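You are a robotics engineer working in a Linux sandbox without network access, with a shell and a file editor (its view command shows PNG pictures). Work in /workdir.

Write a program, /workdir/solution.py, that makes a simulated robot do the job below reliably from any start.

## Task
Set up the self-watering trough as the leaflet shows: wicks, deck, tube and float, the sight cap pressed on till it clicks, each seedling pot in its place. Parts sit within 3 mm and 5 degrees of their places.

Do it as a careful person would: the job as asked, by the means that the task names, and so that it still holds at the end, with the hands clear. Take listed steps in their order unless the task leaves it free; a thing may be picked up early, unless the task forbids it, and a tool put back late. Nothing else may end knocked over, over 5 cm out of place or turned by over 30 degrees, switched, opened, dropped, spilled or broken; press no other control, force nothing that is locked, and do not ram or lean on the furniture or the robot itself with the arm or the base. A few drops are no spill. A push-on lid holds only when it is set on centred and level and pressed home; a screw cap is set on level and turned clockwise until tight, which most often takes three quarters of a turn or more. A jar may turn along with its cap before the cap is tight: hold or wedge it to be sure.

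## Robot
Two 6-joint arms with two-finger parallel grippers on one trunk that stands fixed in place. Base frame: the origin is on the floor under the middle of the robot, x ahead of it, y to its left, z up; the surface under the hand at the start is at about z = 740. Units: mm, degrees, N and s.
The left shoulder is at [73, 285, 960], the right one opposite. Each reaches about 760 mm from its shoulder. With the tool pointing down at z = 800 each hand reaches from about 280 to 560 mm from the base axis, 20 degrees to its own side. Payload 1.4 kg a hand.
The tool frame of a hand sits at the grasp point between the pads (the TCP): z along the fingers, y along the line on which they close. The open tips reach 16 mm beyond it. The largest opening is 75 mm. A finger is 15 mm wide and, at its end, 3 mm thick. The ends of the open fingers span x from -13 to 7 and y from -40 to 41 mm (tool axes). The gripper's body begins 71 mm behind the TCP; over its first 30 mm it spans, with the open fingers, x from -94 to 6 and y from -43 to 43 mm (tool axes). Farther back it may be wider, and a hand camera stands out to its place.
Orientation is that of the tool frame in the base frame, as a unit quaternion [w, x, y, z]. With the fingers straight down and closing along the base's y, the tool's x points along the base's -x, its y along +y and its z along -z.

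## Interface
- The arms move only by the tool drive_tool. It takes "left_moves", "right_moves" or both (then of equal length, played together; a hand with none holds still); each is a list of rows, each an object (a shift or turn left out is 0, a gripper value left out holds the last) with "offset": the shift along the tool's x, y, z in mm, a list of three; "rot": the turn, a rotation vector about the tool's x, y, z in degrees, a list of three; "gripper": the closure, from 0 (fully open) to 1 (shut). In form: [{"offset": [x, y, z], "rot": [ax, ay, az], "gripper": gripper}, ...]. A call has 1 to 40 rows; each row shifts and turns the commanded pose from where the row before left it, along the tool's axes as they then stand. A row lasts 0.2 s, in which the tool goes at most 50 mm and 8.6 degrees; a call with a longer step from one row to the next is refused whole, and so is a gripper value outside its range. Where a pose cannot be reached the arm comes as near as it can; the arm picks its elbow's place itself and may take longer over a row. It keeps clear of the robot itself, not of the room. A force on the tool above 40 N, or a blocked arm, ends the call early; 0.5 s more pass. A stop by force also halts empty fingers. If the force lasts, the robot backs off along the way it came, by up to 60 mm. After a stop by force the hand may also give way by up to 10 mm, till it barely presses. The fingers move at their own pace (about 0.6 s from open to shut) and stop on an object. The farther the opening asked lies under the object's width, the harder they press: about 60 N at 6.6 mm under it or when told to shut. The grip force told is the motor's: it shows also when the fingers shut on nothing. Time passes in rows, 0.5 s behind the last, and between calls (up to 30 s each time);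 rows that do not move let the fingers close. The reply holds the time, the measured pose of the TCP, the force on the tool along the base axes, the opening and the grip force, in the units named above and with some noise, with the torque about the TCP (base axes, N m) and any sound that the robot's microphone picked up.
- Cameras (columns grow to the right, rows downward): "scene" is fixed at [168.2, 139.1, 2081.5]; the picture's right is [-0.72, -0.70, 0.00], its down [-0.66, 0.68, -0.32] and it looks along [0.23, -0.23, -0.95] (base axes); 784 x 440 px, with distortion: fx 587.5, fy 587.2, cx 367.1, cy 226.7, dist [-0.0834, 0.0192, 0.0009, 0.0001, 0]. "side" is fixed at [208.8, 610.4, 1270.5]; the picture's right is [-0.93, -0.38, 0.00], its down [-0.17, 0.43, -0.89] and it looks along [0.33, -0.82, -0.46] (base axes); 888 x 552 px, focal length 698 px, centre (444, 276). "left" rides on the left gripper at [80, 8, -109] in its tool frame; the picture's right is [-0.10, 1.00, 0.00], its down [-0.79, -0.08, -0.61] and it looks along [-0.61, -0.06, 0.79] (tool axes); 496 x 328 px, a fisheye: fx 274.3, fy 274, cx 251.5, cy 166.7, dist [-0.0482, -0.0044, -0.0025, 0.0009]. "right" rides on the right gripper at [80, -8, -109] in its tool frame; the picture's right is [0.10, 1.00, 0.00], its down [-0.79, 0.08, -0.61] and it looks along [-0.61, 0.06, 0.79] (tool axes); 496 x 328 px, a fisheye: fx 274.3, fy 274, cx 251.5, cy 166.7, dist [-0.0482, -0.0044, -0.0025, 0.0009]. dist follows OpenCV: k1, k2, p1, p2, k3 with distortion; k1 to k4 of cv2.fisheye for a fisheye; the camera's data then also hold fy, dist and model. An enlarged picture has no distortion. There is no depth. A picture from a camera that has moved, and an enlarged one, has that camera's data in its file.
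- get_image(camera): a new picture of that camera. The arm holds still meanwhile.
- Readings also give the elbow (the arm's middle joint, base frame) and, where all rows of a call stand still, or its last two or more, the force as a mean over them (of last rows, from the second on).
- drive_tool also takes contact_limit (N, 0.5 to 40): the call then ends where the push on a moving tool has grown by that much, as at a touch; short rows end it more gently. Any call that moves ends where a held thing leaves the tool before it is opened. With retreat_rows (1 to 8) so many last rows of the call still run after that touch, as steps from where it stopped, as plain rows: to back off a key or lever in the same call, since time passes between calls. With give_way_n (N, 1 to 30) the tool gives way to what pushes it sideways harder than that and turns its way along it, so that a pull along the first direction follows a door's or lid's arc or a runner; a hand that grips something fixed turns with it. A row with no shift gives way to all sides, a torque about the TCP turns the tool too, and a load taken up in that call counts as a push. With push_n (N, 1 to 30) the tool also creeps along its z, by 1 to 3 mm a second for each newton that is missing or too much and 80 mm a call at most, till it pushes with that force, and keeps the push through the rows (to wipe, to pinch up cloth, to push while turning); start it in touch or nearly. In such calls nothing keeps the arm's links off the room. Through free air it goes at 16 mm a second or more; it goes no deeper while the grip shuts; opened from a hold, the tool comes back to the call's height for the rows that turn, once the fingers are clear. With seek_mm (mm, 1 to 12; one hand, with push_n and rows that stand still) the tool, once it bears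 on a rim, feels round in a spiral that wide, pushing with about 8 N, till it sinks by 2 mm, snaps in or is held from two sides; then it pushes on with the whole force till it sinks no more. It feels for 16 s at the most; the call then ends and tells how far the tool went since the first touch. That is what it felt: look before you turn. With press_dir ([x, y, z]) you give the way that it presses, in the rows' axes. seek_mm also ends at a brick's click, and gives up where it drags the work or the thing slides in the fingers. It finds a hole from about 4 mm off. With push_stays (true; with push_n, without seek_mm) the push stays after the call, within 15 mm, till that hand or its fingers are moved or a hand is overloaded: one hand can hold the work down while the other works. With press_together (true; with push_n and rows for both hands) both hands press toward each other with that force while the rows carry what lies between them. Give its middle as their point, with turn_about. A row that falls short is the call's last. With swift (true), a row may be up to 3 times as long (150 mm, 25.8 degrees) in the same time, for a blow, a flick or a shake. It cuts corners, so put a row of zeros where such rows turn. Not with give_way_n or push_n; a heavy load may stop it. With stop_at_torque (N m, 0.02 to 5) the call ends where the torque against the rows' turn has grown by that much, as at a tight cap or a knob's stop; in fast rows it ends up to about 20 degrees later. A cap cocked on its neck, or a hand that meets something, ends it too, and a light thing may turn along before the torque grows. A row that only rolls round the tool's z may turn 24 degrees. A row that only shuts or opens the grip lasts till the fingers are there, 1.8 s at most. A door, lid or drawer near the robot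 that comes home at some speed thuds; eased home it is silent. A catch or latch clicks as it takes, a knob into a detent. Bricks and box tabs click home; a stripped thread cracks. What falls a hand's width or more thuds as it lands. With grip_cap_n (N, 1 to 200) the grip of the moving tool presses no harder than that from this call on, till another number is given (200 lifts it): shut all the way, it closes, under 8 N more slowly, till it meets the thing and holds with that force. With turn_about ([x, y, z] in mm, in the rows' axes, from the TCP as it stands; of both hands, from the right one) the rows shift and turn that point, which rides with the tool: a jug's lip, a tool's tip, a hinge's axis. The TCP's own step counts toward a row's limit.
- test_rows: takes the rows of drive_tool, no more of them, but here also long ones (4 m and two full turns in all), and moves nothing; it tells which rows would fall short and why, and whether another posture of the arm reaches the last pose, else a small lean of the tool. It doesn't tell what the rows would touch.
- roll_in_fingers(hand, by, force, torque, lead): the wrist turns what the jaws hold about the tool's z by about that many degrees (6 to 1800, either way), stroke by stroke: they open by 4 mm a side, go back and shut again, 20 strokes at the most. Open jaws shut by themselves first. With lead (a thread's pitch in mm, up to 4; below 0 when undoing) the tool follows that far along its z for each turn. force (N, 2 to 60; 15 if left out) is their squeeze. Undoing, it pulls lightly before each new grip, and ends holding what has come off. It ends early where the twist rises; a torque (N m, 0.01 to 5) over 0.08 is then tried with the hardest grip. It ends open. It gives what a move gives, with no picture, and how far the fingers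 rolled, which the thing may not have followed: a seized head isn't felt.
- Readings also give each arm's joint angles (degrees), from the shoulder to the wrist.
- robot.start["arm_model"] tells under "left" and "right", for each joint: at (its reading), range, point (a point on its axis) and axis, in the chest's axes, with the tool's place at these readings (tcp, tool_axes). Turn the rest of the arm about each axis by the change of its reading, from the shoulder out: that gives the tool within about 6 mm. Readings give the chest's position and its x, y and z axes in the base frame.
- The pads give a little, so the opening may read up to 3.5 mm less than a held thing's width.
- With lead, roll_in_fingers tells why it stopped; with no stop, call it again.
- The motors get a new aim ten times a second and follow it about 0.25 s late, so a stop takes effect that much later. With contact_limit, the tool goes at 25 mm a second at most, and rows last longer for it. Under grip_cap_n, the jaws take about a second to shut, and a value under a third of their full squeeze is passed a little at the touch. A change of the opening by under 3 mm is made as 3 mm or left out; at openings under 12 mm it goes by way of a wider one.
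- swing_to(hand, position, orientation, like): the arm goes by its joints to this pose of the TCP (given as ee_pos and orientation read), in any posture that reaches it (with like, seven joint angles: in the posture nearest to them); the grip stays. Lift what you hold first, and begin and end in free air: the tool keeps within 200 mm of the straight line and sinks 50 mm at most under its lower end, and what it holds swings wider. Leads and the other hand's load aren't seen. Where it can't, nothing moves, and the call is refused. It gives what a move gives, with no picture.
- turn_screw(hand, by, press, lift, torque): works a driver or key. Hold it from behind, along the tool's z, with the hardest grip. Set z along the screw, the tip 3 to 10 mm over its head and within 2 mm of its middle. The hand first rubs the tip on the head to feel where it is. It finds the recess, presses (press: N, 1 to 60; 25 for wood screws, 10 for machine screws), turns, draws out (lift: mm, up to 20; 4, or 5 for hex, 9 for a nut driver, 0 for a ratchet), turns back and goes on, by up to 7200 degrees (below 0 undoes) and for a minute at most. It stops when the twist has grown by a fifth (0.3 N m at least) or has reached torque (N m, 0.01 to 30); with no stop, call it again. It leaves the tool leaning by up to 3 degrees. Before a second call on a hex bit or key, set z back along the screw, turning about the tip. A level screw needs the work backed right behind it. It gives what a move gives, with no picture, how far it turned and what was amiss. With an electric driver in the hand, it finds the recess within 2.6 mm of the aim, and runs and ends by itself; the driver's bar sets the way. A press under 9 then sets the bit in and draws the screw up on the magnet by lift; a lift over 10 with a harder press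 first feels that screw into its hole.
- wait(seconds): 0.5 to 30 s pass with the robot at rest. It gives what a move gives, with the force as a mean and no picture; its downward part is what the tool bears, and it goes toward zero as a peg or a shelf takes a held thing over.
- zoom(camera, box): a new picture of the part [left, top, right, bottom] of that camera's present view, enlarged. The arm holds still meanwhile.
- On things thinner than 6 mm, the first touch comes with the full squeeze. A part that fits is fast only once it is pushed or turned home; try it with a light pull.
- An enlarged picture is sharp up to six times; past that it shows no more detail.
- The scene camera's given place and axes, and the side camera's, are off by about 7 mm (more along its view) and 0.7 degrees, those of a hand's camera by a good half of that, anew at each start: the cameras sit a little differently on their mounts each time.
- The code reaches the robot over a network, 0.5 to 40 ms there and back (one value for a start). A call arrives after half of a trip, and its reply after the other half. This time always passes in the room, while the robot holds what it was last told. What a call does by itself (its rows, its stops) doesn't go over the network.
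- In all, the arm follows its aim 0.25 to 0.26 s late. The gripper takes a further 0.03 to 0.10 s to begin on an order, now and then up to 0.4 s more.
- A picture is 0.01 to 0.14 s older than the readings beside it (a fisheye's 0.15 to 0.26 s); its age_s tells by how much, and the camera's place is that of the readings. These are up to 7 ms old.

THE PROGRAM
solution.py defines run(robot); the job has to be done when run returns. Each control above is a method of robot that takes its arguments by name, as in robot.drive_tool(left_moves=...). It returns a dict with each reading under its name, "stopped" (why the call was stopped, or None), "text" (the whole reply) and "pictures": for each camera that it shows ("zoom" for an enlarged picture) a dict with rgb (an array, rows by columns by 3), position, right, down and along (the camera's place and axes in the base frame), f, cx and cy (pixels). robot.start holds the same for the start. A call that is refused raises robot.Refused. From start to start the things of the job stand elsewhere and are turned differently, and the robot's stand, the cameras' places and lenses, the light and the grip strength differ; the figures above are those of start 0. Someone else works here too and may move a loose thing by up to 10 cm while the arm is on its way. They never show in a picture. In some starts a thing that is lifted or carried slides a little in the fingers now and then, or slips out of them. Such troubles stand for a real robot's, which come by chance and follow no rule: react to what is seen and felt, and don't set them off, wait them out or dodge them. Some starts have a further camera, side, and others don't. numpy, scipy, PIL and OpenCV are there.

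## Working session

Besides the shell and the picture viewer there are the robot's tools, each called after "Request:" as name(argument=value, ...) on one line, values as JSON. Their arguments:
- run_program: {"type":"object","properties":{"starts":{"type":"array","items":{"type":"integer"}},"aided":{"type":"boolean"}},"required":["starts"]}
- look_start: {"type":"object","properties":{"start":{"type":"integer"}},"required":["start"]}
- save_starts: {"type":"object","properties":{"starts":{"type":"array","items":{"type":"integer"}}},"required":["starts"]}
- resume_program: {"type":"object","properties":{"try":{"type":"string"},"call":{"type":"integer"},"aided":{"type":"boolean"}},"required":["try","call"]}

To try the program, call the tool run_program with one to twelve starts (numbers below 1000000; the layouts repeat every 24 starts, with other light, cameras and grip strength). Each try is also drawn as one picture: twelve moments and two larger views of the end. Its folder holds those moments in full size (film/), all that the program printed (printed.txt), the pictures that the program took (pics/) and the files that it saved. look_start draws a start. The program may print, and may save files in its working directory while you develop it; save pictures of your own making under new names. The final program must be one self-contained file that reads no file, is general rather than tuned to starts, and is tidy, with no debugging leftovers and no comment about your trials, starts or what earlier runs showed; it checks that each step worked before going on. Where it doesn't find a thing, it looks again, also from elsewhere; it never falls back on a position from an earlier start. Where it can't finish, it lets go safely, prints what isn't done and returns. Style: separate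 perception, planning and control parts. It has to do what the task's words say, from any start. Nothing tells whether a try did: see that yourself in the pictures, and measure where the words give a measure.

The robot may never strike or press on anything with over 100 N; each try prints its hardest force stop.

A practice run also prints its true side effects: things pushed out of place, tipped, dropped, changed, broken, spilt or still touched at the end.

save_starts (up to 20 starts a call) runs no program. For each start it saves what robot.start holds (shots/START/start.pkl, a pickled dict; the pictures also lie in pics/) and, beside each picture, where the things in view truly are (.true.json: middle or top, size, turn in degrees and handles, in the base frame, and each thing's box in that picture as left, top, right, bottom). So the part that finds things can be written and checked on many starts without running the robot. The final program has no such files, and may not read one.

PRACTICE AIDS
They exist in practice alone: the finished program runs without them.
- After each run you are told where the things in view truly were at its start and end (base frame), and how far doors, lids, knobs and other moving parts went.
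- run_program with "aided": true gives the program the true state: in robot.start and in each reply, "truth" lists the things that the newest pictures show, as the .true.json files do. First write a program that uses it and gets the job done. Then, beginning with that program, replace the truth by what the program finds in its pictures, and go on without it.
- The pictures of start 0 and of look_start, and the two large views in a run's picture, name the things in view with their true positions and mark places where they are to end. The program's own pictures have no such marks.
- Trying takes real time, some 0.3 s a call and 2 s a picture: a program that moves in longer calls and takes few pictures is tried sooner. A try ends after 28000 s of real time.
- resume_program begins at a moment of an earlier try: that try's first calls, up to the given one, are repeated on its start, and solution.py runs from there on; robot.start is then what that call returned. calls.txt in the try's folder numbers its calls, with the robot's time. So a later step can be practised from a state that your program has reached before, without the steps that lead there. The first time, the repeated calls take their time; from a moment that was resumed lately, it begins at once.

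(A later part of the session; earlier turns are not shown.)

```bash
cd /workdir; cat src/c_edges.py src/d_belief.py src/h_hand.py
```

```text
# ======================================================================================
# Perception: fitting a shape's edges to a picture
# ======================================================================================

class View:
    """An enlarged (pinhole) picture and the pose of its camera as the robot tells it."""

    def __init__(self, picture):
        self.rgb = np.asarray(picture["rgb"])
        self.f, self.centre = picture["f"], np.array([picture["cx"], picture["cy"]]) - 0.5
        self.told = camera_pose(picture)
        self.size = np.array(self.rgb.shape[1::-1])
        self.log = np.log(self.rgb.astype(np.float32) + 20)
        self._slopes = {}

    def project(self, X):
        return self.centre + self.f * X[..., :2] / np.maximum(X[..., 2:], 1.0)

    def rays(self, pixels):
        pixels = np.asarray(pixels, float)
        return np.concatenate([(pixels - self.centre) / self.f, np.ones(pixels.shape[:-1] + (1,))], -1)

    def holds(self, pixels, border=3):
        return ((pixels >= border) & (pixels <= self.size - 1 - border)).all(-1)

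    def slopes(self, blur):
        """Gradients of the log colours, scaled so that a step gives its height."""
        if blur not in self._slopes:
            soft = cv2.GaussianBlur(self.log, (0, 0), blur)
            gain = np.sqrt(2 * np.pi * (blur ** 2 + 0.8)) / 8
            self._slopes[blur] = [cv2.Sobel(soft, -1, dx, 1 - dx, scale=gain) for dx in (1, 0)]
        return self._slopes[blur]

    def response(self, pixels, normals, cues, blur):
        """The strength of the expected edge at the pixels; the last axes run over the edge samples."""
        at = np.ascontiguousarray(pixels, np.float32).reshape(-1, len(normals), 2)
        gx, gy = (cv2.remap(g, at, None, cv2.INTER_LINEAR) for g in self.slopes(blur))
        n, cues = normals.astype(np.float32), cues.astype(np.float32)
        across = gx * n[:, :1] + gy * n[:, 1:]
        along = gy * n[:, :1] - gx * n[:, 1:]
        signed = np.einsum("mnc,nc->mn", across, cues) - 0.6 * np.abs(np.einsum("mnc,nc->mn", along, cues))
        free = ~cues.any(1)
        if free.any():
            power = [np.sqrt(np.einsum("mnc,mnc->mn", g[:, free], g[:, free]) / 3) for g in (across, along)]
            signed[:, free] = power[0] - 0.8 * power[1]
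        return signed


def camera_pose(picture):
    axes = np.array([picture[k] for k in ("right", "down", "along")], float).T
    return frame(Rotation.from_matrix(axes).as_matrix(), picture["position"])


class Samples:
    """The visible edge samples of a shape at the pose T (in the camera's frame)."""

    def __init__(self, view, shape, T, screens):
        eye = inv(T)[:3, 3]
        rows = shape.edges_from(eye)
        X = apply(T, rows[:, :3])
        keep = (X[:, 2] > 20) & view.holds(view.project(X))
        keep[keep] = ~shape.hides(rows[keep, :3], eye, -0.25)
        for other, pose, grow in screens:
            back = inv(pose)
            keep[keep] = ~other.hides(apply(back, X[keep]), back[:3, 3], grow)
        rows, X = rows[keep], X[keep]
        pixels = view.project(X)
        tangent = view.project(X + 0.1 * rows[:, 3:6] @ T[:3, :3].T) - pixels
        normals = unit(tangent[:, ::-1] * (1, -1))
        inside = ((view.project(X + 0.1 * unit(rows[:, 6:9]) @ T[:3, :3].T) - pixels) * normals).sum(1)
        scale = 0.1 * view.f / X[:, 2]
        clear = (np.abs(inside) > 0.12 * scale) & (np.linalg.norm(tangent, axis=1) > 0.1 * scale)
        self.points, self.cues, self.pixels = rows[clear, :3], rows[clear, 9:], pixels[clear]
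        self.normals = (normals * np.sign(inside)[:, None])[clear]
        X = X[clear]
        self.scale = view.f / X[:, 2]
        moves = [np.broadcast_to(a, X.shape) for a in T[:3, :3].T]
        moves += [np.cross(a, X - T[:3, 3]) for a in T[:3, :3].T]
        moves = np.stack(moves, -1)
        self.jacobian = (moves[:, :2] - (X[:, :2] / X[:, 2:])[:, :, None] * moves[:, 2:]) * self.scale[:, None, None]

    def __len__(self):
        return len(self.points)


class Fit:
    """A shape's pose in a picture: the twist from `pose` that the edges ask for is inv(info) @ pull."""

    def __init__(self, pose, info, pull, found, count, score):
        self.pose, self.info, self.pull = pose, info, pull
        self.found, self.count, self.score = found, count, score


def saturate(response):
    return response / (np.abs(response) + 0.15)


def search_poses(view, shape, T, root, screens, rng):
    """Annealed random search round T; `root` is the square root of the twist's covariance."""
    samples = Samples(view, shape, T, screens)
    if len(samples) < 8:
        return []
    some = rng.permutation(len(samples))[:140]
    points, normals, cues = samples.points[some], samples.normals[some], samples.cues[some]
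    spread = np.sqrt(np.mean(np.sum((samples.jacobian[some] @ root) ** 2, axis=(1, 2))))
    if spread < 1.5:
        return [T]
    extent = np.linalg.norm(samples.pixels.std(0))
    _, gains, axes = np.linalg.svd((samples.jacobian[some] @ root).reshape(-1, 6), full_matrices=False)
    gains = gains / np.sqrt(len(some))
    blurs = [b for b in (12, 8, 5, 3, 2) if b <= max(2, min(spread / 1.5, extent / 4))]
    z = rng.standard_normal((int(np.clip(60 * (spread / blurs[0]) ** 2, 1000, 6000)), 6)) * 1.3
    z[0] = 0
    for blur in blurs[:1] + blurs + [2]:
        d = z @ root.T
        local = points @ Rotation.from_rotvec(d[:, 3:]).as_matrix().transpose(0, 2, 1) + d[:, None, :3]
        score = saturate(view.response(view.project(apply(T, local)), normals, cues, blur)).mean(1)
        order = np.argsort(0.004 * (z ** 2).sum(1) - score)
        best = z[order[:40]]
        jitter = np.minimum(0.5, 0.7 * blur / np.maximum(gains, 1e-6))
        z = np.vstack([best, np.repeat(best, 20, 0) + (rng.standard_normal((800, 6)) * jitter) @ axes])
    chosen = []
    for candidate in best:
        if all(np.linalg.norm(gains * (axes @ (candidate - c))) > 2.0 for c in chosen):
            chosen.append(candidate)
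    return [twisted(T, root @ c) for c in chosen[:3]]


def edge_offsets(view, samples, reach):
    """For each sample the offset (px) along its normal to the likeliest edge, and that edge's strength."""
    steps = np.arange(-reach, reach + 0.25, 0.5)
    at = samples.pixels + steps[:, None, None] * samples.normals
    tangents = samples.normals[:, ::-1] * (1, -1)
    profile = sum(view.response(at + s * tangents, samples.normals, samples.cues, 0.8) for s in (-1.5, 0, 1.5)) / 3
    peak = np.zeros(profile.shape, bool)
    peak[1:-1] = (profile[1:-1] >= profile[:-2]) & (profile[1:-1] > profile[2:])
    worth = np.where(peak, profile, 0) * np.exp(-1.5 * (steps / reach) ** 2)[:, None]
    k, n = np.clip(worth.argmax(0), 1, len(steps) - 2), np.arange(len(samples))
    before, top, after = profile[k - 1, n], profile[k, n], profile[k + 1, n]
    fraction = np.clip((after - before) / np.maximum(2 * (2 * top - before - after), 1e-6), -0.5, 0.5)
    return steps[k] + 0.5 * fraction, np.where(peak[k, n], np.maximum(top, 0), 0)


def refine_pose(view, shape, T, prior, prior_info, screens):
    """Robust least squares on the edges, from the pose T on."""
    for reach in (6, 4, 3, 3):
        samples = Samples(view, shape, T, screens)
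        if len(samples) < 8:
            return None
        offsets, strength = edge_offsets(view, samples, reach)
        A = np.einsum("ni,nik->nk", samples.normals, samples.jacobian)
        noise = np.hypot(0.35, 0.12 * samples.scale)
        trust = np.clip((strength - 0.03) / 0.08, 0, 1)
        back, d = twist_between(T, prior), np.zeros(6)
        for width in (reach / 1.5, reach / 2.5, reach / 3.5, reach / 3.5):
            weight = trust / noise ** 2 / (1 + ((offsets - A @ d) / np.maximum(width, 1.5 * noise)) ** 2) ** 2
            weight *= min(1.0, 40 / len(samples))
            info = A.T @ (A * weight[:, None])
            d = np.linalg.solve(info + prior_info, A.T @ (weight * offsets) + prior_info @ back)
        T, left = twisted(T, d), offsets - A @ d
    close = np.exp(-0.5 * (left / (2 * noise)) ** 2)
    found = float(np.mean((np.abs(left) < 2.5 * noise) & (trust > 0.4)))
    back = twist_between(T, prior)
    score = float(np.mean(close * saturate(strength))) - 0.002 * back @ prior_info @ back
    return Fit(T, info, A.T @ (weight * left), found, len(samples), score)


def fit_shape(view, shape, T, covariance, screens=()):
    """The best fit of a shape that is expected at T (camera frame) with this covariance of its twist."""
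    covariance = covariance + np.diag([1e-4] * 3 + [1e-8] * 3)
    root, prior_info = np.linalg.cholesky(covariance), np.linalg.inv(covariance)
    starts = search_poses(view, shape, T, root, screens, np.random.default_rng(0))
    fits = [refine_pose(view, shape, start, T, prior_info, screens) for start in starts]
    return max((f for f in fits if f), key=lambda f: f.score, default=None)


# ======================================================================================
# Perception: one joint estimate of where the parts, the cameras and the hands truly are
# ======================================================================================

class Belief:
    """The covariance of all estimated frames, as in an extended Kalman filter."""

    def __init__(self):
        self.P = np.zeros((0, 0))
        self.nodes = []

    def add(self, node, covariance):
        n = len(self.P)
        node.at = slice(n, n + len(covariance))
        self.P = np.pad(self.P, (0, len(covariance)))
        self.P[node.at, node.at] = covariance
        self.nodes.append(node)

    def relation(self, viewer, node):
        """The node's pose in the viewer's frame, and how its twist depends on the state."""
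        T = inv(viewer.pose) @ node.pose
        return T, node.jacobian() - adjoint(inv(T)) @ viewer.jacobian()

    def expect(self, viewer, node):
        T, G = self.relation(viewer, node)
        return T, G @ self.P @ G.T

    def update(self, viewer, node, fit):
        total = np.zeros(len(self.P))
        for _ in range(3):
            T, G = self.relation(viewer, node)
            gain = self.P @ G.T @ np.linalg.inv(np.eye(6) + fit.info @ G @ self.P @ G.T)
            step = gain @ (fit.info @ (twist_between(T, fit.pose) + G @ total) + fit.pull) - total
            total += step
            for other in self.nodes:
                other.correct(step[other.at])
        self.P -= gain @ fit.info @ G @ self.P
        self.P = (self.P + self.P.T) / 2


class Node:
    """An uncertain frame that rides on its parent (None: the base frame)."""

    def __init__(self, belief, parent, local, covariance):
        self.belief, self.parent, self.local = belief, parent, local
        belief.add(self, covariance)

    @property
    def pose(self):
        return self.parent.pose @ self.local if self.parent else self.local

    def jacobian(self):
        J = adjoint(inv(self.local)) @ self.parent.jacobian() if self.parent else np.zeros((6, len(self.belief.P)))
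        J[:, self.at] = np.eye(6)
        return J

    def correct(self, step):
        self.local = twisted(self.local, step)

    def put(self, parent, local, covariance):
        """Start the estimate afresh."""
        self.parent, self.local = parent, local
        self.belief.P[self.at, :] = self.belief.P[:, self.at] = 0
        self.doubt(covariance)

    def doubt(self, covariance):
        self.belief.P[self.at, self.at] += covariance


class ToolNode:
    """A hand's true tool frame: the readings plus a lasting offset and a changing play in each joint."""

    OFFSET = np.array([1.2, 1.5, 1.5, 2.0, 2.0, 2.0])
    PLAY = np.array([0.2, 0.15, 0.2, 0.4, 0.4, 0.5])

    def __init__(self, belief, arm, told, q):
        self.belief, self.arm, self.told, self.q = belief, arm, told, q
        self.state = np.zeros(12)
        belief.add(self, np.diag(np.r_[self.OFFSET, self.PLAY] ** 2))

    @property
    def error(self):
        return self.state[:6] + self.state[6:]

    @property
    def pose(self):
        return self.told @ inv(self.arm.pose(self.q)) @ self.arm.pose(self.q + self.error)

    def jacobian(self):
        J = np.zeros((6, len(self.belief.P)))
        J[:, self.at] = np.tile(self.arm.jacobian(self.q + self.error), 2)
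        return J

    def correct(self, step):
        self.state += step

    def moved(self, told, q):
        travel = np.abs(q - self.q)
        keep = np.r_[np.ones(6), np.exp(-(travel + 0.1 * travel.max() + 0.05) / 1.5)]
        drift = np.minimum(travel.max(), 30) / 30 * (0.25 * self.PLAY) ** 2
        P = self.belief.P
        P[self.at, :] *= keep[:, None]
        P[:, self.at] *= keep
        P[self.at, self.at] += np.diag(np.r_[drift, (1 - keep[6:] ** 2) * self.PLAY ** 2])
        self.state *= keep
        self.told, self.q = told, q

    def told_for(self, pose):
        """What the readings will be when the tool truly is at this pose."""
        q = self.arm.solve(pose)[0]
        return pose @ inv(self.arm.pose(q)) @ self.arm.pose(q - self.error)


class Camera(Node):
    """A camera, with the lens of its plain picture for aiming enlarged ones."""

    def __init__(self, robot, name, belief, tool=None):
        self.robot, self.name, self.lens = robot, name, robot.start["pictures"][name]
        self.size = np.array(np.shape(self.lens["rgb"])[1::-1])
        self.mount = inv(tool.told) @ camera_pose(self.lens) if tool else camera_pose(self.lens)
        spread = variances((4, 4, 6), 0.45) if tool else variances((7, 7, 12), 0.7)
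        super().__init__(belief, tool, self.mount, spread)

    def lens_pixels(self, X):
        """Where points (camera frame) lie in the plain picture."""
        k, r = self.lens.get("dist", np.zeros(4)), np.maximum(np.hypot(X[:, 0], X[:, 1]), 1e-9)
        a = np.arctan2(r, X[:, 2]) if self.lens.get("model") == "fisheye" else r / X[:, 2]
        a = a * (1 + k[0] * a ** 2 + k[1] * a ** 4)
        return self.lens["f"] * X[:, :2] * (a / r)[:, None] + (self.lens["cx"], self.lens["cy"])

    def zoom(self, low, high):
        low = np.clip(low, 0, self.size - 40)
        high = np.clip(high, low + 40, self.size)
        reply = self.robot.zoom(camera=self.name, box=[int(v) for v in (*low, *high)])
        view = View(reply["pictures"]["zoom"])
        if self.parent:
            self.parent.told = view.told @ inv(self.mount)
        return view

    def look_at(self, points, margin):
        """An enlarged picture of these points (base frame) and `margin` mm round them."""
        X = apply(inv(self.pose), points)
        X = np.vstack([X + margin * np.array(d) for d in ((1, 0, 0), (-1, 0, 0), (0, 1, 0), (0, -1, 0))])
        X[:, 2] = np.maximum(X[:, 2], np.abs(X[:, :2]).max(1) / 1.3)
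        pixels = self.lens_pixels(X)
        return self.zoom(pixels.min(0), pixels.max(0))


# ======================================================================================
# Control: one hand
# ======================================================================================

FULL_GAP = 75.0


class Hand:
    """Drives one arm to true poses, keeping track of the pose that it was last told to take."""

    def __init__(self, robot, side, belief):
        self.robot, self.side = robot, side
        self.arm = Arm(robot.start["arm_model"][side], np.array(robot.start["chest position"]))
        self.reply = robot.start
        self.tool = ToolNode(belief, self.arm, *self._readings())
        self.camera = Camera(robot, side, belief, self.tool)
        self.command = self.tool.told
        self.held = None

    def _readings(self):
        w, x, y, z = self.reply[self.side + "_orientation"]
        told = frame(Rotation.from_quat([x, y, z, w]).as_matrix(), self.reply[self.side + "_ee_pos"])
        return told, self.arm.angles(self.reply[self.side + "_joint angles"])

    @property
    def pose(self):
        return self.tool.pose

    @property
    def gap(self):
        return self.reply[self.side + "_finger_gap"]

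    @property
    def force(self):
        return np.array(self.reply[self.side + "_force"])

    def send(self, rows, **options):
        """Plays the rows; tells whether the call ran to its end."""
        self.reply = self.robot.drive_tool(**{self.side + "_moves": rows}, **options)
        self.tool.moved(*self._readings())
        for row in rows:
            self.command = twisted(self.command, np.r_[row.get("offset", [0] * 3), np.array(row.get("rot", [0] * 3)) * DEG])
        lag = twist_between(self.command, self.tool.told)
        lost = np.linalg.norm(lag[:3]) > 20 or np.linalg.norm(lag[3:]) > 5 * DEG
        if self.reply["stopped"] or lost:
            self.command = self.tool.told
        return not (self.reply["stopped"] or lost)

    def drive(self, commands, step, gap=None, **options):
        """Goes through the commanded poses by at most `step` mm a row, and comes to rest."""
        rows, at = [], self.command
        for goal in commands:
            d = twist_between(at, goal)
            n = int(np.ceil(max(np.linalg.norm(d[:3]) / step, np.linalg.norm(d[3:]) / (min(step / 4, 7) * DEG), 1e-3)))
            poses = [blend(at, goal, i / n) for i in range(n + 1)]
            rows += [twist_between(a, b) for a, b in zip(poses, poses[1:])]
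            at = goal
        rows = [{"offset": d[:3].tolist(), "rot": (d[3:] / DEG).tolist()} for d in rows + [np.zeros(6)]]
        if gap is not None:
            rows[0]["gripper"] = float(np.clip(1 - gap / FULL_GAP, 0, 1))
        return all(self.send(rows[i:i + 40], **options) for i in range(0, len(rows), 40))

    def follow(self, joint_path, step=35, gap=None):
        """Travels along a list of true joint angles."""
        return self.drive([self.arm.pose(q - self.tool.error) for q in joint_path], step, gap)

    def go(self, pose, step=12, gap=None, **options):
        """Moves straight to a true pose nearby, allowing for how far the arm now trails its command."""
        change = twist_between(self.tool.told, self.tool.told_for(pose))
        return self.drive([twisted(self.command, change)], step, gap, **options)

    def settle(self, pose, within=0.7, tries=4):
        """Goes to the pose and corrects until the readings agree with it."""
        for _ in range(tries):
            miss = twist_between(self.pose, pose)
            if np.linalg.norm(miss[:3]) < within and np.linalg.norm(miss[3:]) < max(within, 0.6) * DEG:
                break
            if not self.go(pose):
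                return False
        return True

    def open(self, gap):
        self.send([{"gripper": float(np.clip(1 - gap / FULL_GAP, 0, 1))}])

    def close(self, force):
        self.send([{"gripper": 1.0}], grip_cap_n=force)
```

```bash
cd /workdir; cat dev/build.py dev/lib.py dev/common.py dev/calib.py dev/rec.py dev/e_scene.py dev/cat.py
```

```text
import glob,sys
src=''.join(open(f).read() for f in sorted(glob.glob('/workdir/src/*.py')))
for f in sys.argv[1:]: src+='\n\n'+open(f).read()
open('/workdir/solution.py','w').write(src.rstrip()+'\n'); compile(src,'s','exec')
import glob,os,sys,pickle,json
_src=''.join(open(f).read() for f in sorted(glob.glob('/workdir/src/*.py')))
open('/tmp/whole.py','w').write(_src)
exec(compile(_src,'/tmp/whole.py','exec'))
np.set_printoptions(precision=2,suppress=True,linewidth=200)
def draw(view,items,scale=1,screens=(),gain=1.0):
    im=np.clip(view.rgb[:,:,::-1]*float(gain),0,255).astype(np.uint8)
    im=cv2.resize(im,None,fx=scale,fy=scale,interpolation=cv2.INTER_CUBIC)
    for shape,T,col in items:
        s=Samples(view,shape,T,screens)
        for p in s.pixels: cv2.circle(im,tuple(np.round(((p+0.5)*scale-0.5)*16).astype(int)),12,col,-1,cv2.LINE_AA,4)
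    return im
def grid(ims,n,out='/workdir/v/a.png'):
    h=max(i.shape[0] for i in ims); w=max(i.shape[1] for i in ims)
    ims=[cv2.copyMakeBorder(i,0,h-i.shape[0],0,w-i.shape[1],0) for i in ims]
    while len(ims)%n: ims.append(np.zeros((h,w,3),np.uint8))
    cv2.imwrite(out,np.vstack([np.hstack(ims[i:i+n]) for i in range(0,len(ims),n)]))
def q2R(q): return Rotation.from_quat([q[1],q[2],q[3],q[0]]).as_matrix()
def adj(T):
    R,t=T[:3,:3],T[:3,3]; K=np.array([[0,-t[2],t[1]],[t[2],0,-t[0]],[-t[1],t[0],0]])
    return np.block([[R,K@R],[np.zeros((3,3)),R]])
import pickle, json, glob, numpy as np, cv2
def truth(s):
    T={}
    for f in glob.glob(f'/workdir/shots/{s}/pics/*.true.json'):
        for t in json.load(open(f))['things']:
            T[(t['name'],tuple(t['centre']))]=t
    return list(T.values())
def start(s): return pickle.load(open(f'/workdir/shots/{s}/start.pkl','rb'))
def loadpic(base):
    p=json.load(open(base+'.json'))
    for k in ('position','right','down','along','dist'):
        if k in p: p[k]=np.array(p[k],float)
    p['rgb']=cv2.imread(base+'.png')[:,:,::-1].copy()
    return p
def proj(p,X):
    X=np.atleast_2d(np.array(X,float)); d=X-p['position']
    x,y,z=d@p['right'],d@p['down'],d@p['along']
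    fy=p.get('fy',p['f'])
    if p.get('model')=='fisheye':
        r=np.hypot(x,y); th=np.arctan2(r,z); k=p['dist']
        t=th*(1+k[0]*th**2+k[1]*th**4+k[2]*th**6+k[3]*th**8)
        u,v=t*x/np.maximum(r,1e-9),t*y/np.maximum(r,1e-9)
    else:
        u,v=x/z,y/z
        if 'dist' in p:
            k1,k2,p1,p2,k3=p['dist']; r2=u*u+v*v; s=1+k1*r2+k2*r2**2+k3*r2**3
            u,v=u*s+2*p1*u*v+p2*(r2+2*u*u), v*s+p1*(r2+2*v*v)+2*p2*u*v
    return np.stack([p['cx']+p['f']*u,p['cy']+fy*v],1)
def ortho(p,O,U,V,ur,vr,s,gain=1.0,grid=10):
    us=np.arange(ur[0],ur[1],1/s); vs=np.arange(vr[1],vr[0],-1/s)
    uu,vv=np.meshgrid(us,vs); X=np.array(O,float)+uu.reshape(-1,1)*np.array(U)+vv.reshape(-1,1)*np.array(V)
    px=proj(p,X).astype(np.float32)-0.5
    im=cv2.remap(p['rgb'][:,:,::-1],px[:,0].reshape(uu.shape),px[:,1].reshape(uu.shape),cv2.INTER_LINEAR)
    im=np.clip(im*float(gain),0,255).astype(np.uint8); ov=im.copy()
    if grid:
        for u in range(int(np.ceil(ur[0]/grid))*grid,ur[1],grid):
            x=int(round((u-ur[0])*s)); cv2.line(ov,(x,0),(x,im.shape[0]),(0,255,255) if u else (0,0,255))
        for v in range(int(np.ceil(vr[0]/grid))*grid,vr[1],grid):
            y=int(round((vr[1]-v)*s)); cv2.line(ov,(0,y),(im.shape[1],y),(0,255,255) if v else (0,0,255))
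        im=cv2.addWeighted(im,0.75,ov,0.25,0)
    return im
from lib import *
def calibrate(fn,par,data,iters=6,fixed=(),reach=3,verbose=True,first_search=True):
    """data: list of dict(view,T,C,screens,(prior))"""
    keys=[k for k in par if k not in fixed]
    for it in range(iters):
        sh=fn(par); alt=[fn({**par,k:par[k]+0.01}) for k in keys]
        Hh=np.eye(len(keys))*0.2; g=np.zeros(len(keys)); res=[]; fs=[]
        for d in data:
            v=d['view']; pi=np.linalg.inv(d['C']); prior=d.setdefault('prior',d['T'])
            f=fit_shape(v,sh,prior,d['C'],d['screens']) if (first_search and it in(0,iters//2)) else refine_pose(v,sh,d['T'],prior,pi,d['screens'])
            if f is None: continue
            d['T']=T=f.pose; d['fit']=f; fs.append(f.found)
            s=Samples(v,sh,T,d['screens']); eye=inv(T)[:3,3]; rows=sh.edges_from(eye)
            idx=np.argmin(((s.points[:,None]-rows[None,:,:3])**2).sum(2),1)
            off,stg=edge_offsets(v,s,reach)
            A=np.einsum('ni,nik->nk',s.normals,s.jacobian); B=[]
            for a in alt:
                r2=a.edges_from(eye)
                if len(r2)!=len(rows): B.append(np.zeros(len(s))); continue
                B.append(((v.project(apply(T,r2[idx,:3]))-s.pixels)*s.normals).sum(1)/0.01)
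            B=np.array(B).T
            w=np.clip((stg-.03)/.08,0,1)/(1+(off/1.5)**2)**2/np.hypot(.35,.12*s.scale)**2*min(1,40/len(s))
            AA=A.T@(A*w[:,None])+pi; AB=A.T@(B*w[:,None]); Ar=A.T@(w*off)+pi@twist_between(T,prior)
            Hh+=B.T@(B*w[:,None])-AB.T@np.linalg.solve(AA,AB); g+=B.T@(w*off)-AB.T@np.linalg.solve(AA,Ar)
        dp=np.linalg.solve(Hh,g)
        for k,x in zip(keys,dp): par[k]+=float(np.clip(x*1.3,-1,1))
    sd=np.sqrt(np.diag(np.linalg.inv(Hh)))
    print(' '.join(f'{k}={par[k]:.2f}({e:.2f})' for k,e in zip(keys,sd)),'| found',np.round(np.mean(fs),2),np.round(np.min(fs),2))
    return par
import pickle as _pk
np.set_printoptions(precision=2,suppress=True,linewidth=200)
_F=open('out.txt','w')
def P(*a): print(*a,file=_F,flush=True)
def truth_pose(t):
    c=np.array(t['centre'],float)
    if t['tilt']>45:
        R=about(2,t['yaw'])@about(0,t['tilt']); return frame(R,c-R[:,2]*t['size'][2]/2)
    return flat_pose(c[0],c[1],t['foot_top_z'][0],t['yaw'])
def park(h):
    s=np.sign(h.arm.base[1]); q=np.array([80.*s,-5,95,75,0,0])
    q0=h.tool.q; ok=h.follow([q0+(q-q0)*k/12 for k in range(1,13)]); P('park',ok,h.tool.q,h.reply['stopped'])
def run(robot):
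    b=Belief(); hands=[Hand(robot,s,b) for s in('left','right')]; scene=Camera(robot,'scene',b)
    D={'start':robot.start,'fingers':[],'tiles':[]}
    for h in hands:
        D['fingers'].append(robot.zoom(camera=h.side,box=[150,60,360,230])['pictures']['zoom'])
        park(h)
    w,hh=scene.size
    for i in range(2):
        for j in range(2):
            r=robot.zoom(camera='scene',box=[int(v) for v in (max(0,i*w/2-12),max(0,j*hh/2-7),min(w,(i+1)*w/2+12),min(hh,(j+1)*hh/2+7))])
            D['tiles'].append(r['pictures']['zoom'])
    r=robot.get_image(camera='scene'); D['raw']=r['pictures']['scene']; D['truth']=r.get('truth'); D['q']=[h.tool.q for h in hands]
    _pk.dump(D,open('data.pkl','wb'))
import sys, cv2, numpy as np
# usage: cat.py out ncol scale files...
out,n,sc=sys.argv[1],int(sys.argv[2]),float(sys.argv[3])
ims=[]
for f in sys.argv[4:]:
    im=cv2.imread(f)
    if sc!=1: im=cv2.resize(im,None,fx=sc,fy=sc,interpolation=cv2.INTER_AREA if sc<1 else cv2.INTER_CUBIC)
    cv2.putText(im,f.split('/')[-1][:-4],(3,14),0,0.45,(0,255,255),1)
    ims.append(im)
h=max(i.shape[0] for i in ims); w=max(i.shape[1] for i in ims)
ims=[cv2.copyMakeBorder(i,0,h-i.shape[0],0,w-i.shape[1],0) for i in ims]
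while len(ims)%n: ims.append(np.zeros((h,w,3),np.uint8))
cv2.imwrite(out,np.vstack([np.hstack(ims[i:i+n]) for i in range(0,len(ims),n)]))
```

Request:
run_program(starts=[0,1,6], aided=true)

```text
start 0: the program ran to its end; ended at 9 s after 9 calls; force stops 0; side effects: none; picture: runs/008_start0/film.png
truly, at the start (base frame, mm): watering trough middle [565.0, -209.0, 771.0], turned 99.0 degrees; clay wick middle [480.0, -399.0, 758.0], turned 22.0 degrees; clay wick middle [291.0, -140.0, 758.0], turned -75.0 degrees; clay wick middle [305.0, -390.0, 758.0], turned 104.0 degrees; pot deck middle [433.0, 70.0, 754.0], turned -140.0 degrees; level tube middle [456.0, -248.0, 775.0], turned -76.0 degrees; level float middle [358.0, -213.0, 789.0], turned -90.0 degrees; pink seedling pot middle [286.0, -218.0, 787.0], turned -53.0 degrees; yellow seedling pot middle [540.0, -454.0, 787.0], turned -31.0 degrees; blue seedling pot middle [455.0, -121.0, 787.0], turned -169.0 degrees; sight cap middle [434.0, -324.0, 755.0], turned -20.0 degrees; parts block middle [358.0, -170.0, 748.0], turned -90.0 degrees; filter screen middle [438.0, -615.0, 757.0], turned -90.0 degrees; valve wheel middle [348.0, -665.0, 753.0], turned -90.0 degrees; filter bowl middle [533.0, -630.0, 767.0], turned -90.0 degrees; address label middle [463.0, 340.0, 815.0], turned -90.0 degrees
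truly, at the end (base frame, mm): watering trough middle [565.0, -209.0, 771.0], turned 99.0 degrees; clay wick middle [480.0, -399.0, 758.0], turned 22.0 degrees; clay wick middle [291.0, -140.0, 758.0], turned -75.0 degrees; clay wick middle [305.0, -390.0, 758.0], turned 104.0 degrees; pot deck middle [433.0, 70.0, 754.0], turned -140.0 degrees; level tube middle [456.0, -248.0, 775.0], turned -76.0 degrees; level float middle [358.0, -213.0, 789.0], turned -90.0 degrees; pink seedling pot middle [286.0, -218.0, 787.0], turned -53.0 degrees; yellow seedling pot middle [540.0, -454.0, 787.0], turned -31.0 degrees; blue seedling pot middle [455.0, -121.0, 787.0], turned -169.0 degrees; sight cap middle [434.0, -324.0, 755.0], turned -20.0 degrees; plant carton back bottom flap middle [332.0, 570.0, 751.0], turned to 0.0 degrees (shut 90.0, open 0.0); plant carton right bottom flap middle [336.0, 535.0, 744.0], turned to -0.0 degrees (shut 90.0, open 0.0); valve wheel middle [348.0, -665.0, 753.0], turned -90.0 degrees; pressure gauge middle [358.0, -750.0, 755.0], turned -65.0 degrees; plant carton left bottom flap middle [336.0, 755.0, 748.0], turned to 0.0 degrees (shut 90.0, open 0.0)
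truly, parts that move: plant carton back bottom flap turns from 90 (shut) to 0 (open) degrees: 0 at the start, 0 to 0 on the way, 0 at the end; plant carton right bottom flap turns from 90 (shut) to 0 (open) degrees: -0 at the start, -0 to -0 on the way, -0 at the end; plant carton left bottom flap turns from 90 (shut) to 0 (open) degrees: 0 at the start, 0 to 0 on the way, 0 at the end

start 1: the program ran to its end; ended at 9 s after 9 calls; force stops 0; side effects: none; picture: runs/008_start1/film.png
truly, at the start (base frame, mm): watering trough middle [538.0, -190.0, 771.0], turned -90.0 degrees; clay wick middle [537.0, -9.0, 758.0], turned -128.0 degrees; clay wick middle [602.0, -278.0, 758.0], turned 133.0 degrees; clay wick middle [322.0, -328.0, 758.0], turned -99.0 degrees; pot deck middle [451.0, 154.0, 754.0], turned 141.0 degrees; level tube middle [403.0, -372.0, 775.0], turned -137.0 degrees; level float middle [348.0, -138.0, 789.0], turned -90.0 degrees; pink seedling pot middle [613.0, -514.0, 787.0], turned -39.0 degrees; yellow seedling pot middle [473.0, -401.0, 787.0], turned 55.0 degrees; blue seedling pot middle [579.0, -421.0, 787.0], turned -3.0 degrees; sight cap middle [301.0, -433.0, 755.0], turned -17.0 degrees; parts block middle [348.0, -95.0, 748.0], turned -90.0 degrees; filter screen middle [438.0, -615.0, 757.0], turned -90.0 degrees; valve wheel middle [348.0, -665.0, 753.0], turned -90.0 degrees; filter bowl middle [533.0, -630.0, 767.0], turned -90.0 degrees; pressure gauge middle [358.0, -750.0, 755.0], turned -65.0 degrees
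truly, at the end (base frame, mm): watering trough middle [538.0, -190.0, 771.0], turned -90.0 degrees; clay wick middle [537.0, -9.0, 758.0], turned -128.0 degrees; clay wick middle [602.0, -278.0, 758.0], turned 133.0 degrees; clay wick middle [322.0, -328.0, 758.0], turned -99.0 degrees; pot deck middle [451.0, 154.0, 754.0], turned 141.0 degrees; level tube middle [403.0, -372.0, 775.0], turned -137.0 degrees; level float middle [348.0, -138.0, 789.0], turned -90.0 degrees; pink seedling pot middle [613.0, -514.0, 787.0], turned -39.0 degrees; yellow seedling pot middle [473.0, -401.0, 787.0], turned 55.0 degrees; blue seedling pot middle [579.0, -421.0, 787.0], turned -3.0 degrees; sight cap middle [301.0, -433.0, 755.0], turned -17.0 degrees; plant carton back bottom flap middle [332.0, 570.0, 751.0], turned to 0.0 degrees (shut 90.0, open 0.0); plant carton right bottom flap middle [336.0, 535.0, 744.0], turned to -0.0 degrees (shut 90.0, open 0.0); valve wheel middle [348.0, -665.0, 753.0], turned -90.0 degrees; plant carton front bottom flap middle [332.0, 720.0, 742.0], turned to 0.0 degrees (shut 90.0, open 0.0); pressure gauge middle [358.0, -750.0, 755.0], turned -65.0 degrees
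truly, parts that move: plant carton back bottom flap turns from 90 (shut) to 0 (open) degrees: 0 at the start, 0 to 0 on the way, 0 at the end; plant carton right bottom flap turns from 90 (shut) to 0 (open) degrees: -0 at the start, -0 to -0 on the way, -0 at the end; plant carton front bottom flap turns from 90 (shut) to 0 (open) degrees: 0 at the start, 0 to 0 on the way, 0 at the end

start 6: the program ran to its end; ended at 9 s after 9 calls; force stops 0; side effects: none; picture: runs/008_start6/film.png
truly, at the start (base frame, mm): watering trough middle [666.0, 240.0, 771.0], turned 103.0 degrees; clay wick middle [387.0, 462.0, 758.0], turned 103.0 degrees; clay wick middle [406.0, 417.0, 758.0], turned 111.0 degrees; clay wick middle [443.0, 173.0, 758.0], turned 122.0 degrees; pot deck middle [590.0, 607.0, 754.0], turned -140.0 degrees; level tube middle [466.0, 45.0, 775.0], turned 31.0 degrees; level float middle [471.0, 289.0, 789.0], turned -86.0 degrees; pink seedling pot middle [547.0, 237.0, 787.0], turned -89.0 degrees; yellow seedling pot middle [659.0, 7.0, 787.0], turned -138.0 degrees; blue seedling pot middle [389.0, 207.0, 787.0], turned -79.0 degrees; sight cap middle [538.0, 127.0, 755.0], turned -5.0 degrees; parts block middle [468.0, 331.0, 748.0], turned -86.0 degrees; valve wheel middle [448.0, -165.0, 753.0], turned -90.0 degrees; filter screen middle [538.0, -115.0, 757.0], turned -90.0 degrees; pressure gauge middle [458.0, -250.0, 755.0], turned -65.0 degrees; filter bowl middle [633.0, -130.0, 767.0], turned -90.0 degrees
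truly, at the end (base frame, mm): watering trough middle [666.0, 240.0, 771.0], turned 103.0 degrees; clay wick middle [387.0, 462.0, 758.0], turned 103.0 degrees; clay wick middle [406.0, 417.0, 758.0], turned 111.0 degrees; clay wick middle [443.0, 173.0, 758.0], turned 122.0 degrees; pot deck middle [590.0, 607.0, 754.0], turned -140.0 degrees; level tube middle [466.0, 45.0, 775.0], turned 31.0 degrees; level float middle [471.0, 289.0, 789.0], turned -86.0 degrees; pink seedling pot middle [547.0, 237.0, 787.0], turned -89.0 degrees; yellow seedling pot middle [659.0, 7.0, 787.0], turned -138.0 degrees; blue seedling pot middle [389.0, 207.0, 787.0], turned -79.0 degrees; sight cap middle [538.0, 127.0, 755.0], turned -5.0 degrees
```

View /workdir/start0/pics/000_side.png

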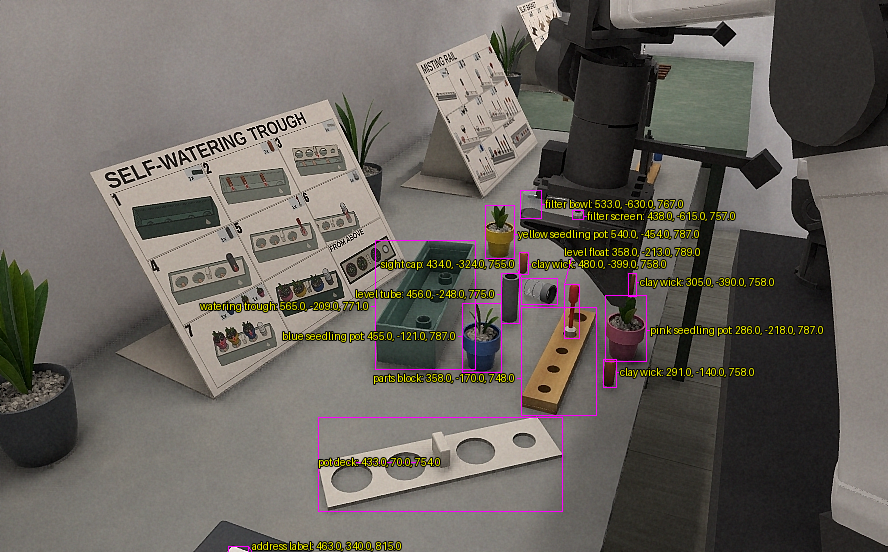

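```bash
cd /workdir; cat runs/008_start*/out.txt; ls runs/008_start0 runs/008_start0/pics; cat > dev/t9.py <<'E'
from lib import *
ims=[]
for s in sys.argv[1:]:
    D=pickle.load(open(f'/workdir/runs/{s}/data.pkl','rb'))
    t=D['tiles']; ims+= [np.asarray(t[k]['rgb'])[:,:,::-1] for k in (0,2,1,3)]
grid(ims,2)
E
cd dev; python3 t9.py 008_start0
```

```text
park True [79.7 -4.6 94.8 75.1 -0.2 -0.3] None
park True [-80.1  -4.9  95.   75.3   0.   -0.4] None
park True [80.4 -4.9 94.9 75.1 -0.   0.2] None
park True [-79.7  -4.6  94.8  75.3   0.3  -0.1] None
park True [80.  -5.3 95.1 74.9 -0.2  0.2] None
park True [-80.3  -4.9  94.9  75.1   0.2  -0.2] None
runs/008_start0:
calls.txt
data.pkl
film
film.png
out.txt
pics
printed.txt
solution.py

runs/008_start0/pics:
000_left.json
000_left.png
000_right.json
000_right.png
000_scene.json
000_scene.png
000_side.json
000_side.png
001_zoom.json
001_zoom.png
004_zoom.json
004_zoom.png
006_zoom.json
006_zoom.png
007_zoom.json
007_zoom.png
008_zoom.json
008_zoom.png
009_zoom.json
009_zoom.png
010_scene.json
010_scene.png
```

View /workdir/v/a.png

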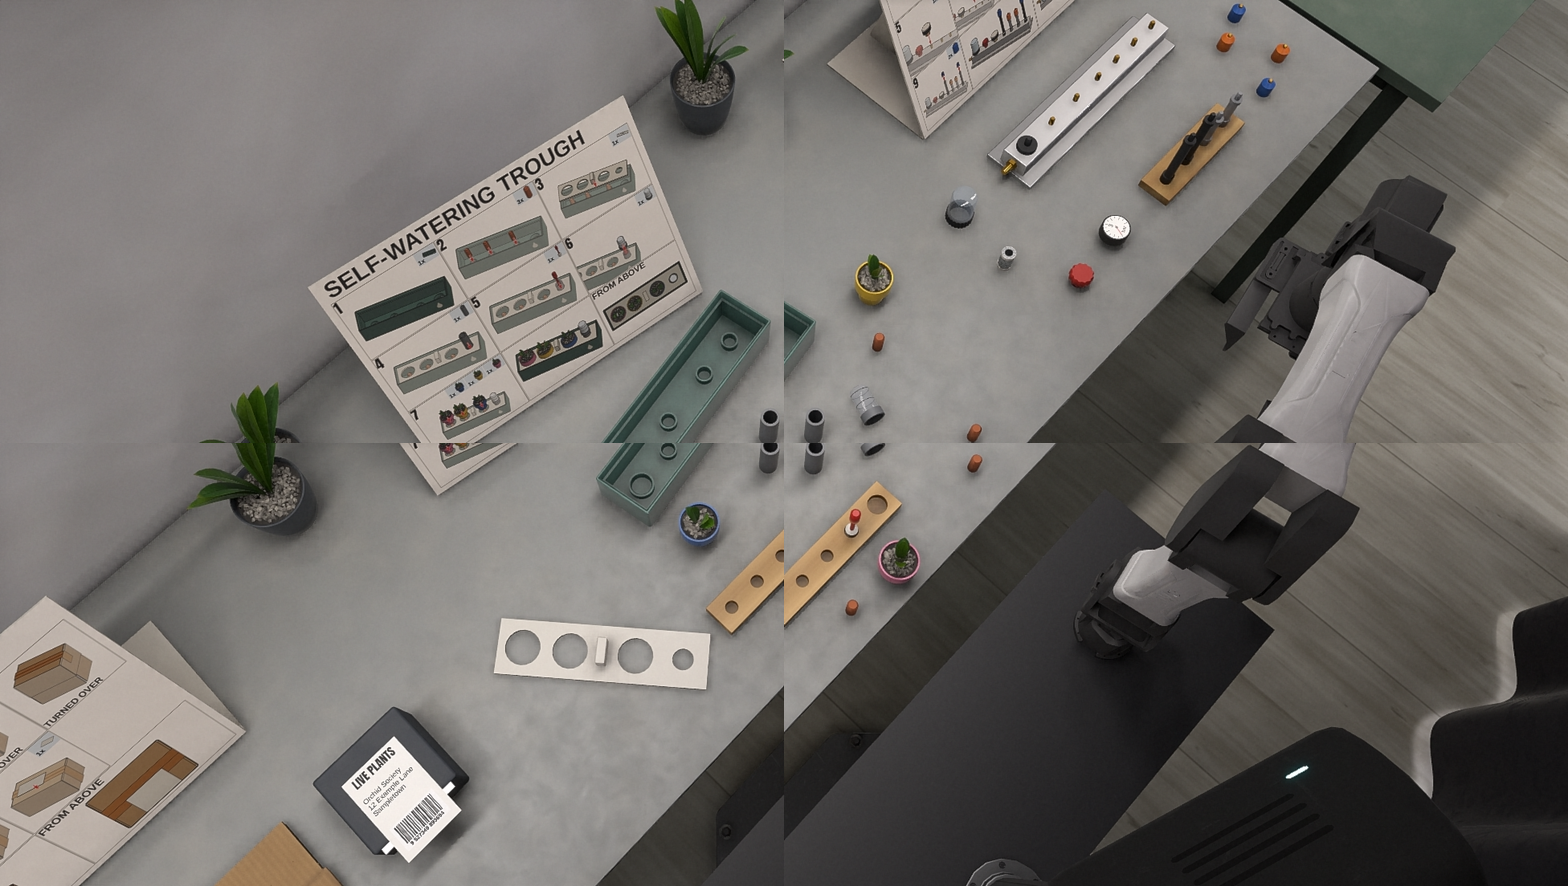

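```bash
cd /workdir; python3 dev/cat.py v/a.png 3 1 runs/008_start{0,1,6}/pics/001_zoom.png runs/008_start{0,1,6}/pics/000_right.png
```

```text
(no output)
```

View /workdir/v/a.png

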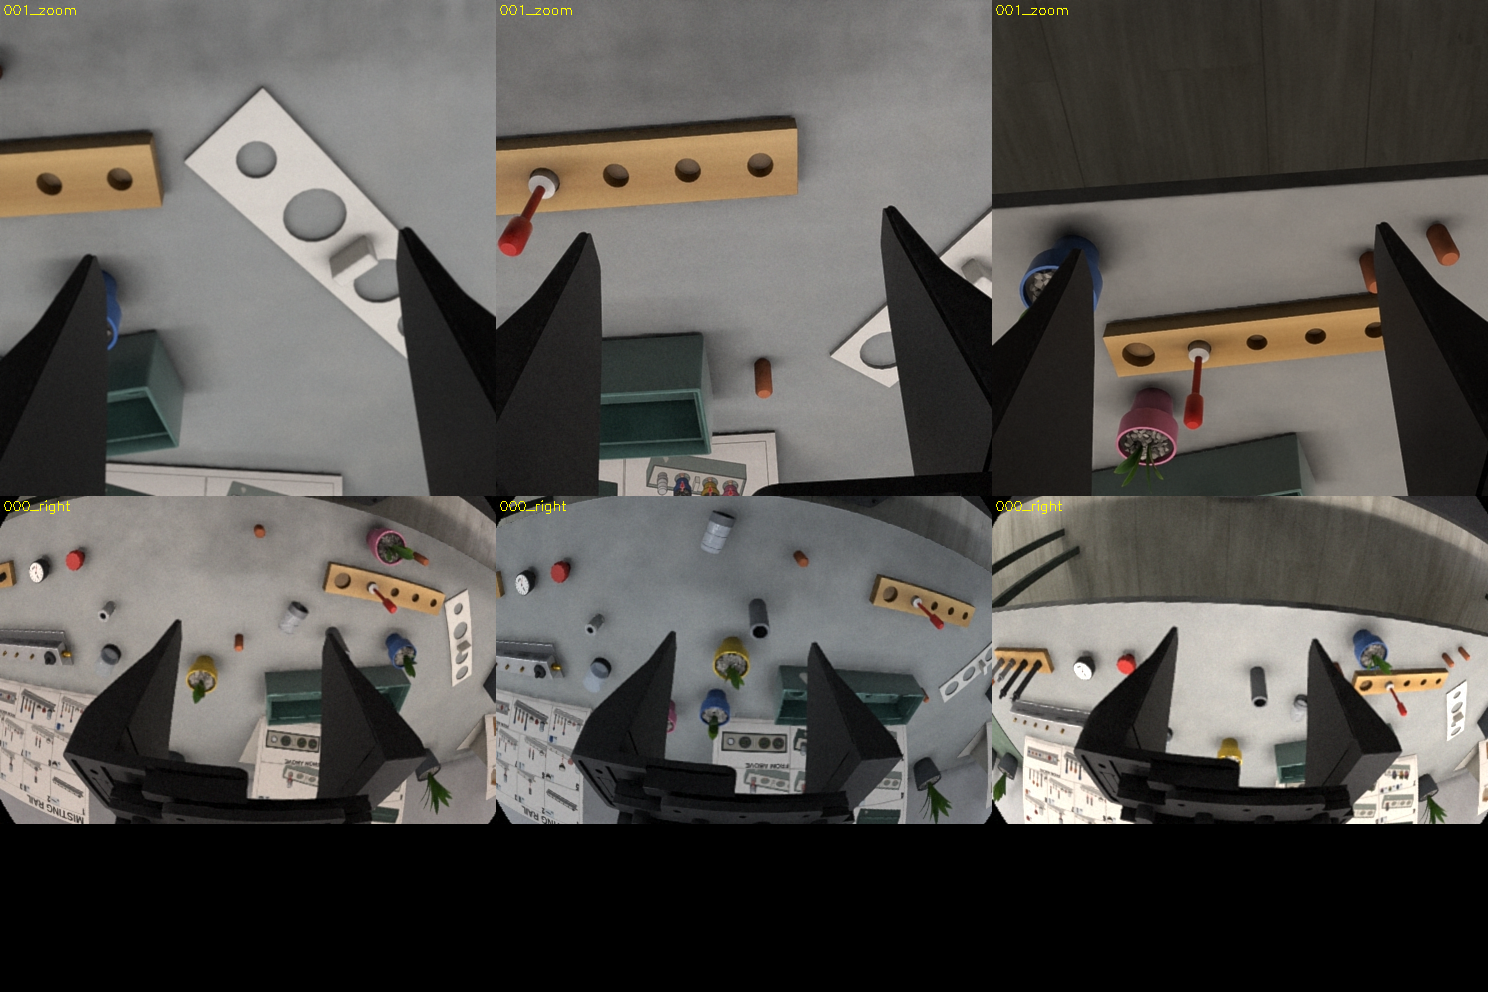

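```bash
cd /workdir; cat > dev/e_scene.py <<'E'
def run(robot):
    b=Belief(); hands=[Hand(robot,s,b) for s in('left','right')]; scene=Camera(robot,'scene',b)
    D={'start':robot.start,'fingers':[],'tiles':[]}
    for h in hands:
        for g in (75,40,14):
            h.open(g); h.send([{}])
            D['fingers'].append((h.side,h.gap,h.tool.told,robot.zoom(camera=h.side,box=[150,80,360,270])['pictures']['zoom']))
        h.open(75)
        park(h)
    w,hh=scene.size
    for i in range(2):
        for j in range(2):
            r=robot.zoom(camera='scene',box=[int(v) for v in (max(0,i*w/2-12),max(0,j*hh/2-7),min(w,(i+1)*w/2+12),min(hh,(j+1)*hh/2+7))])
            D['tiles'].append(r['pictures']['zoom'])
    r=robot.get_image(camera='scene'); D['raw']=r['pictures']['scene']; D['truth']=r.get('truth'); D['q']=[h.tool.q for h in hands]
    _pk.dump(D,open('data.pkl','wb'))
E
python3 dev/build.py dev/rec.py dev/e_scene.py
```

```text
(no output)
```

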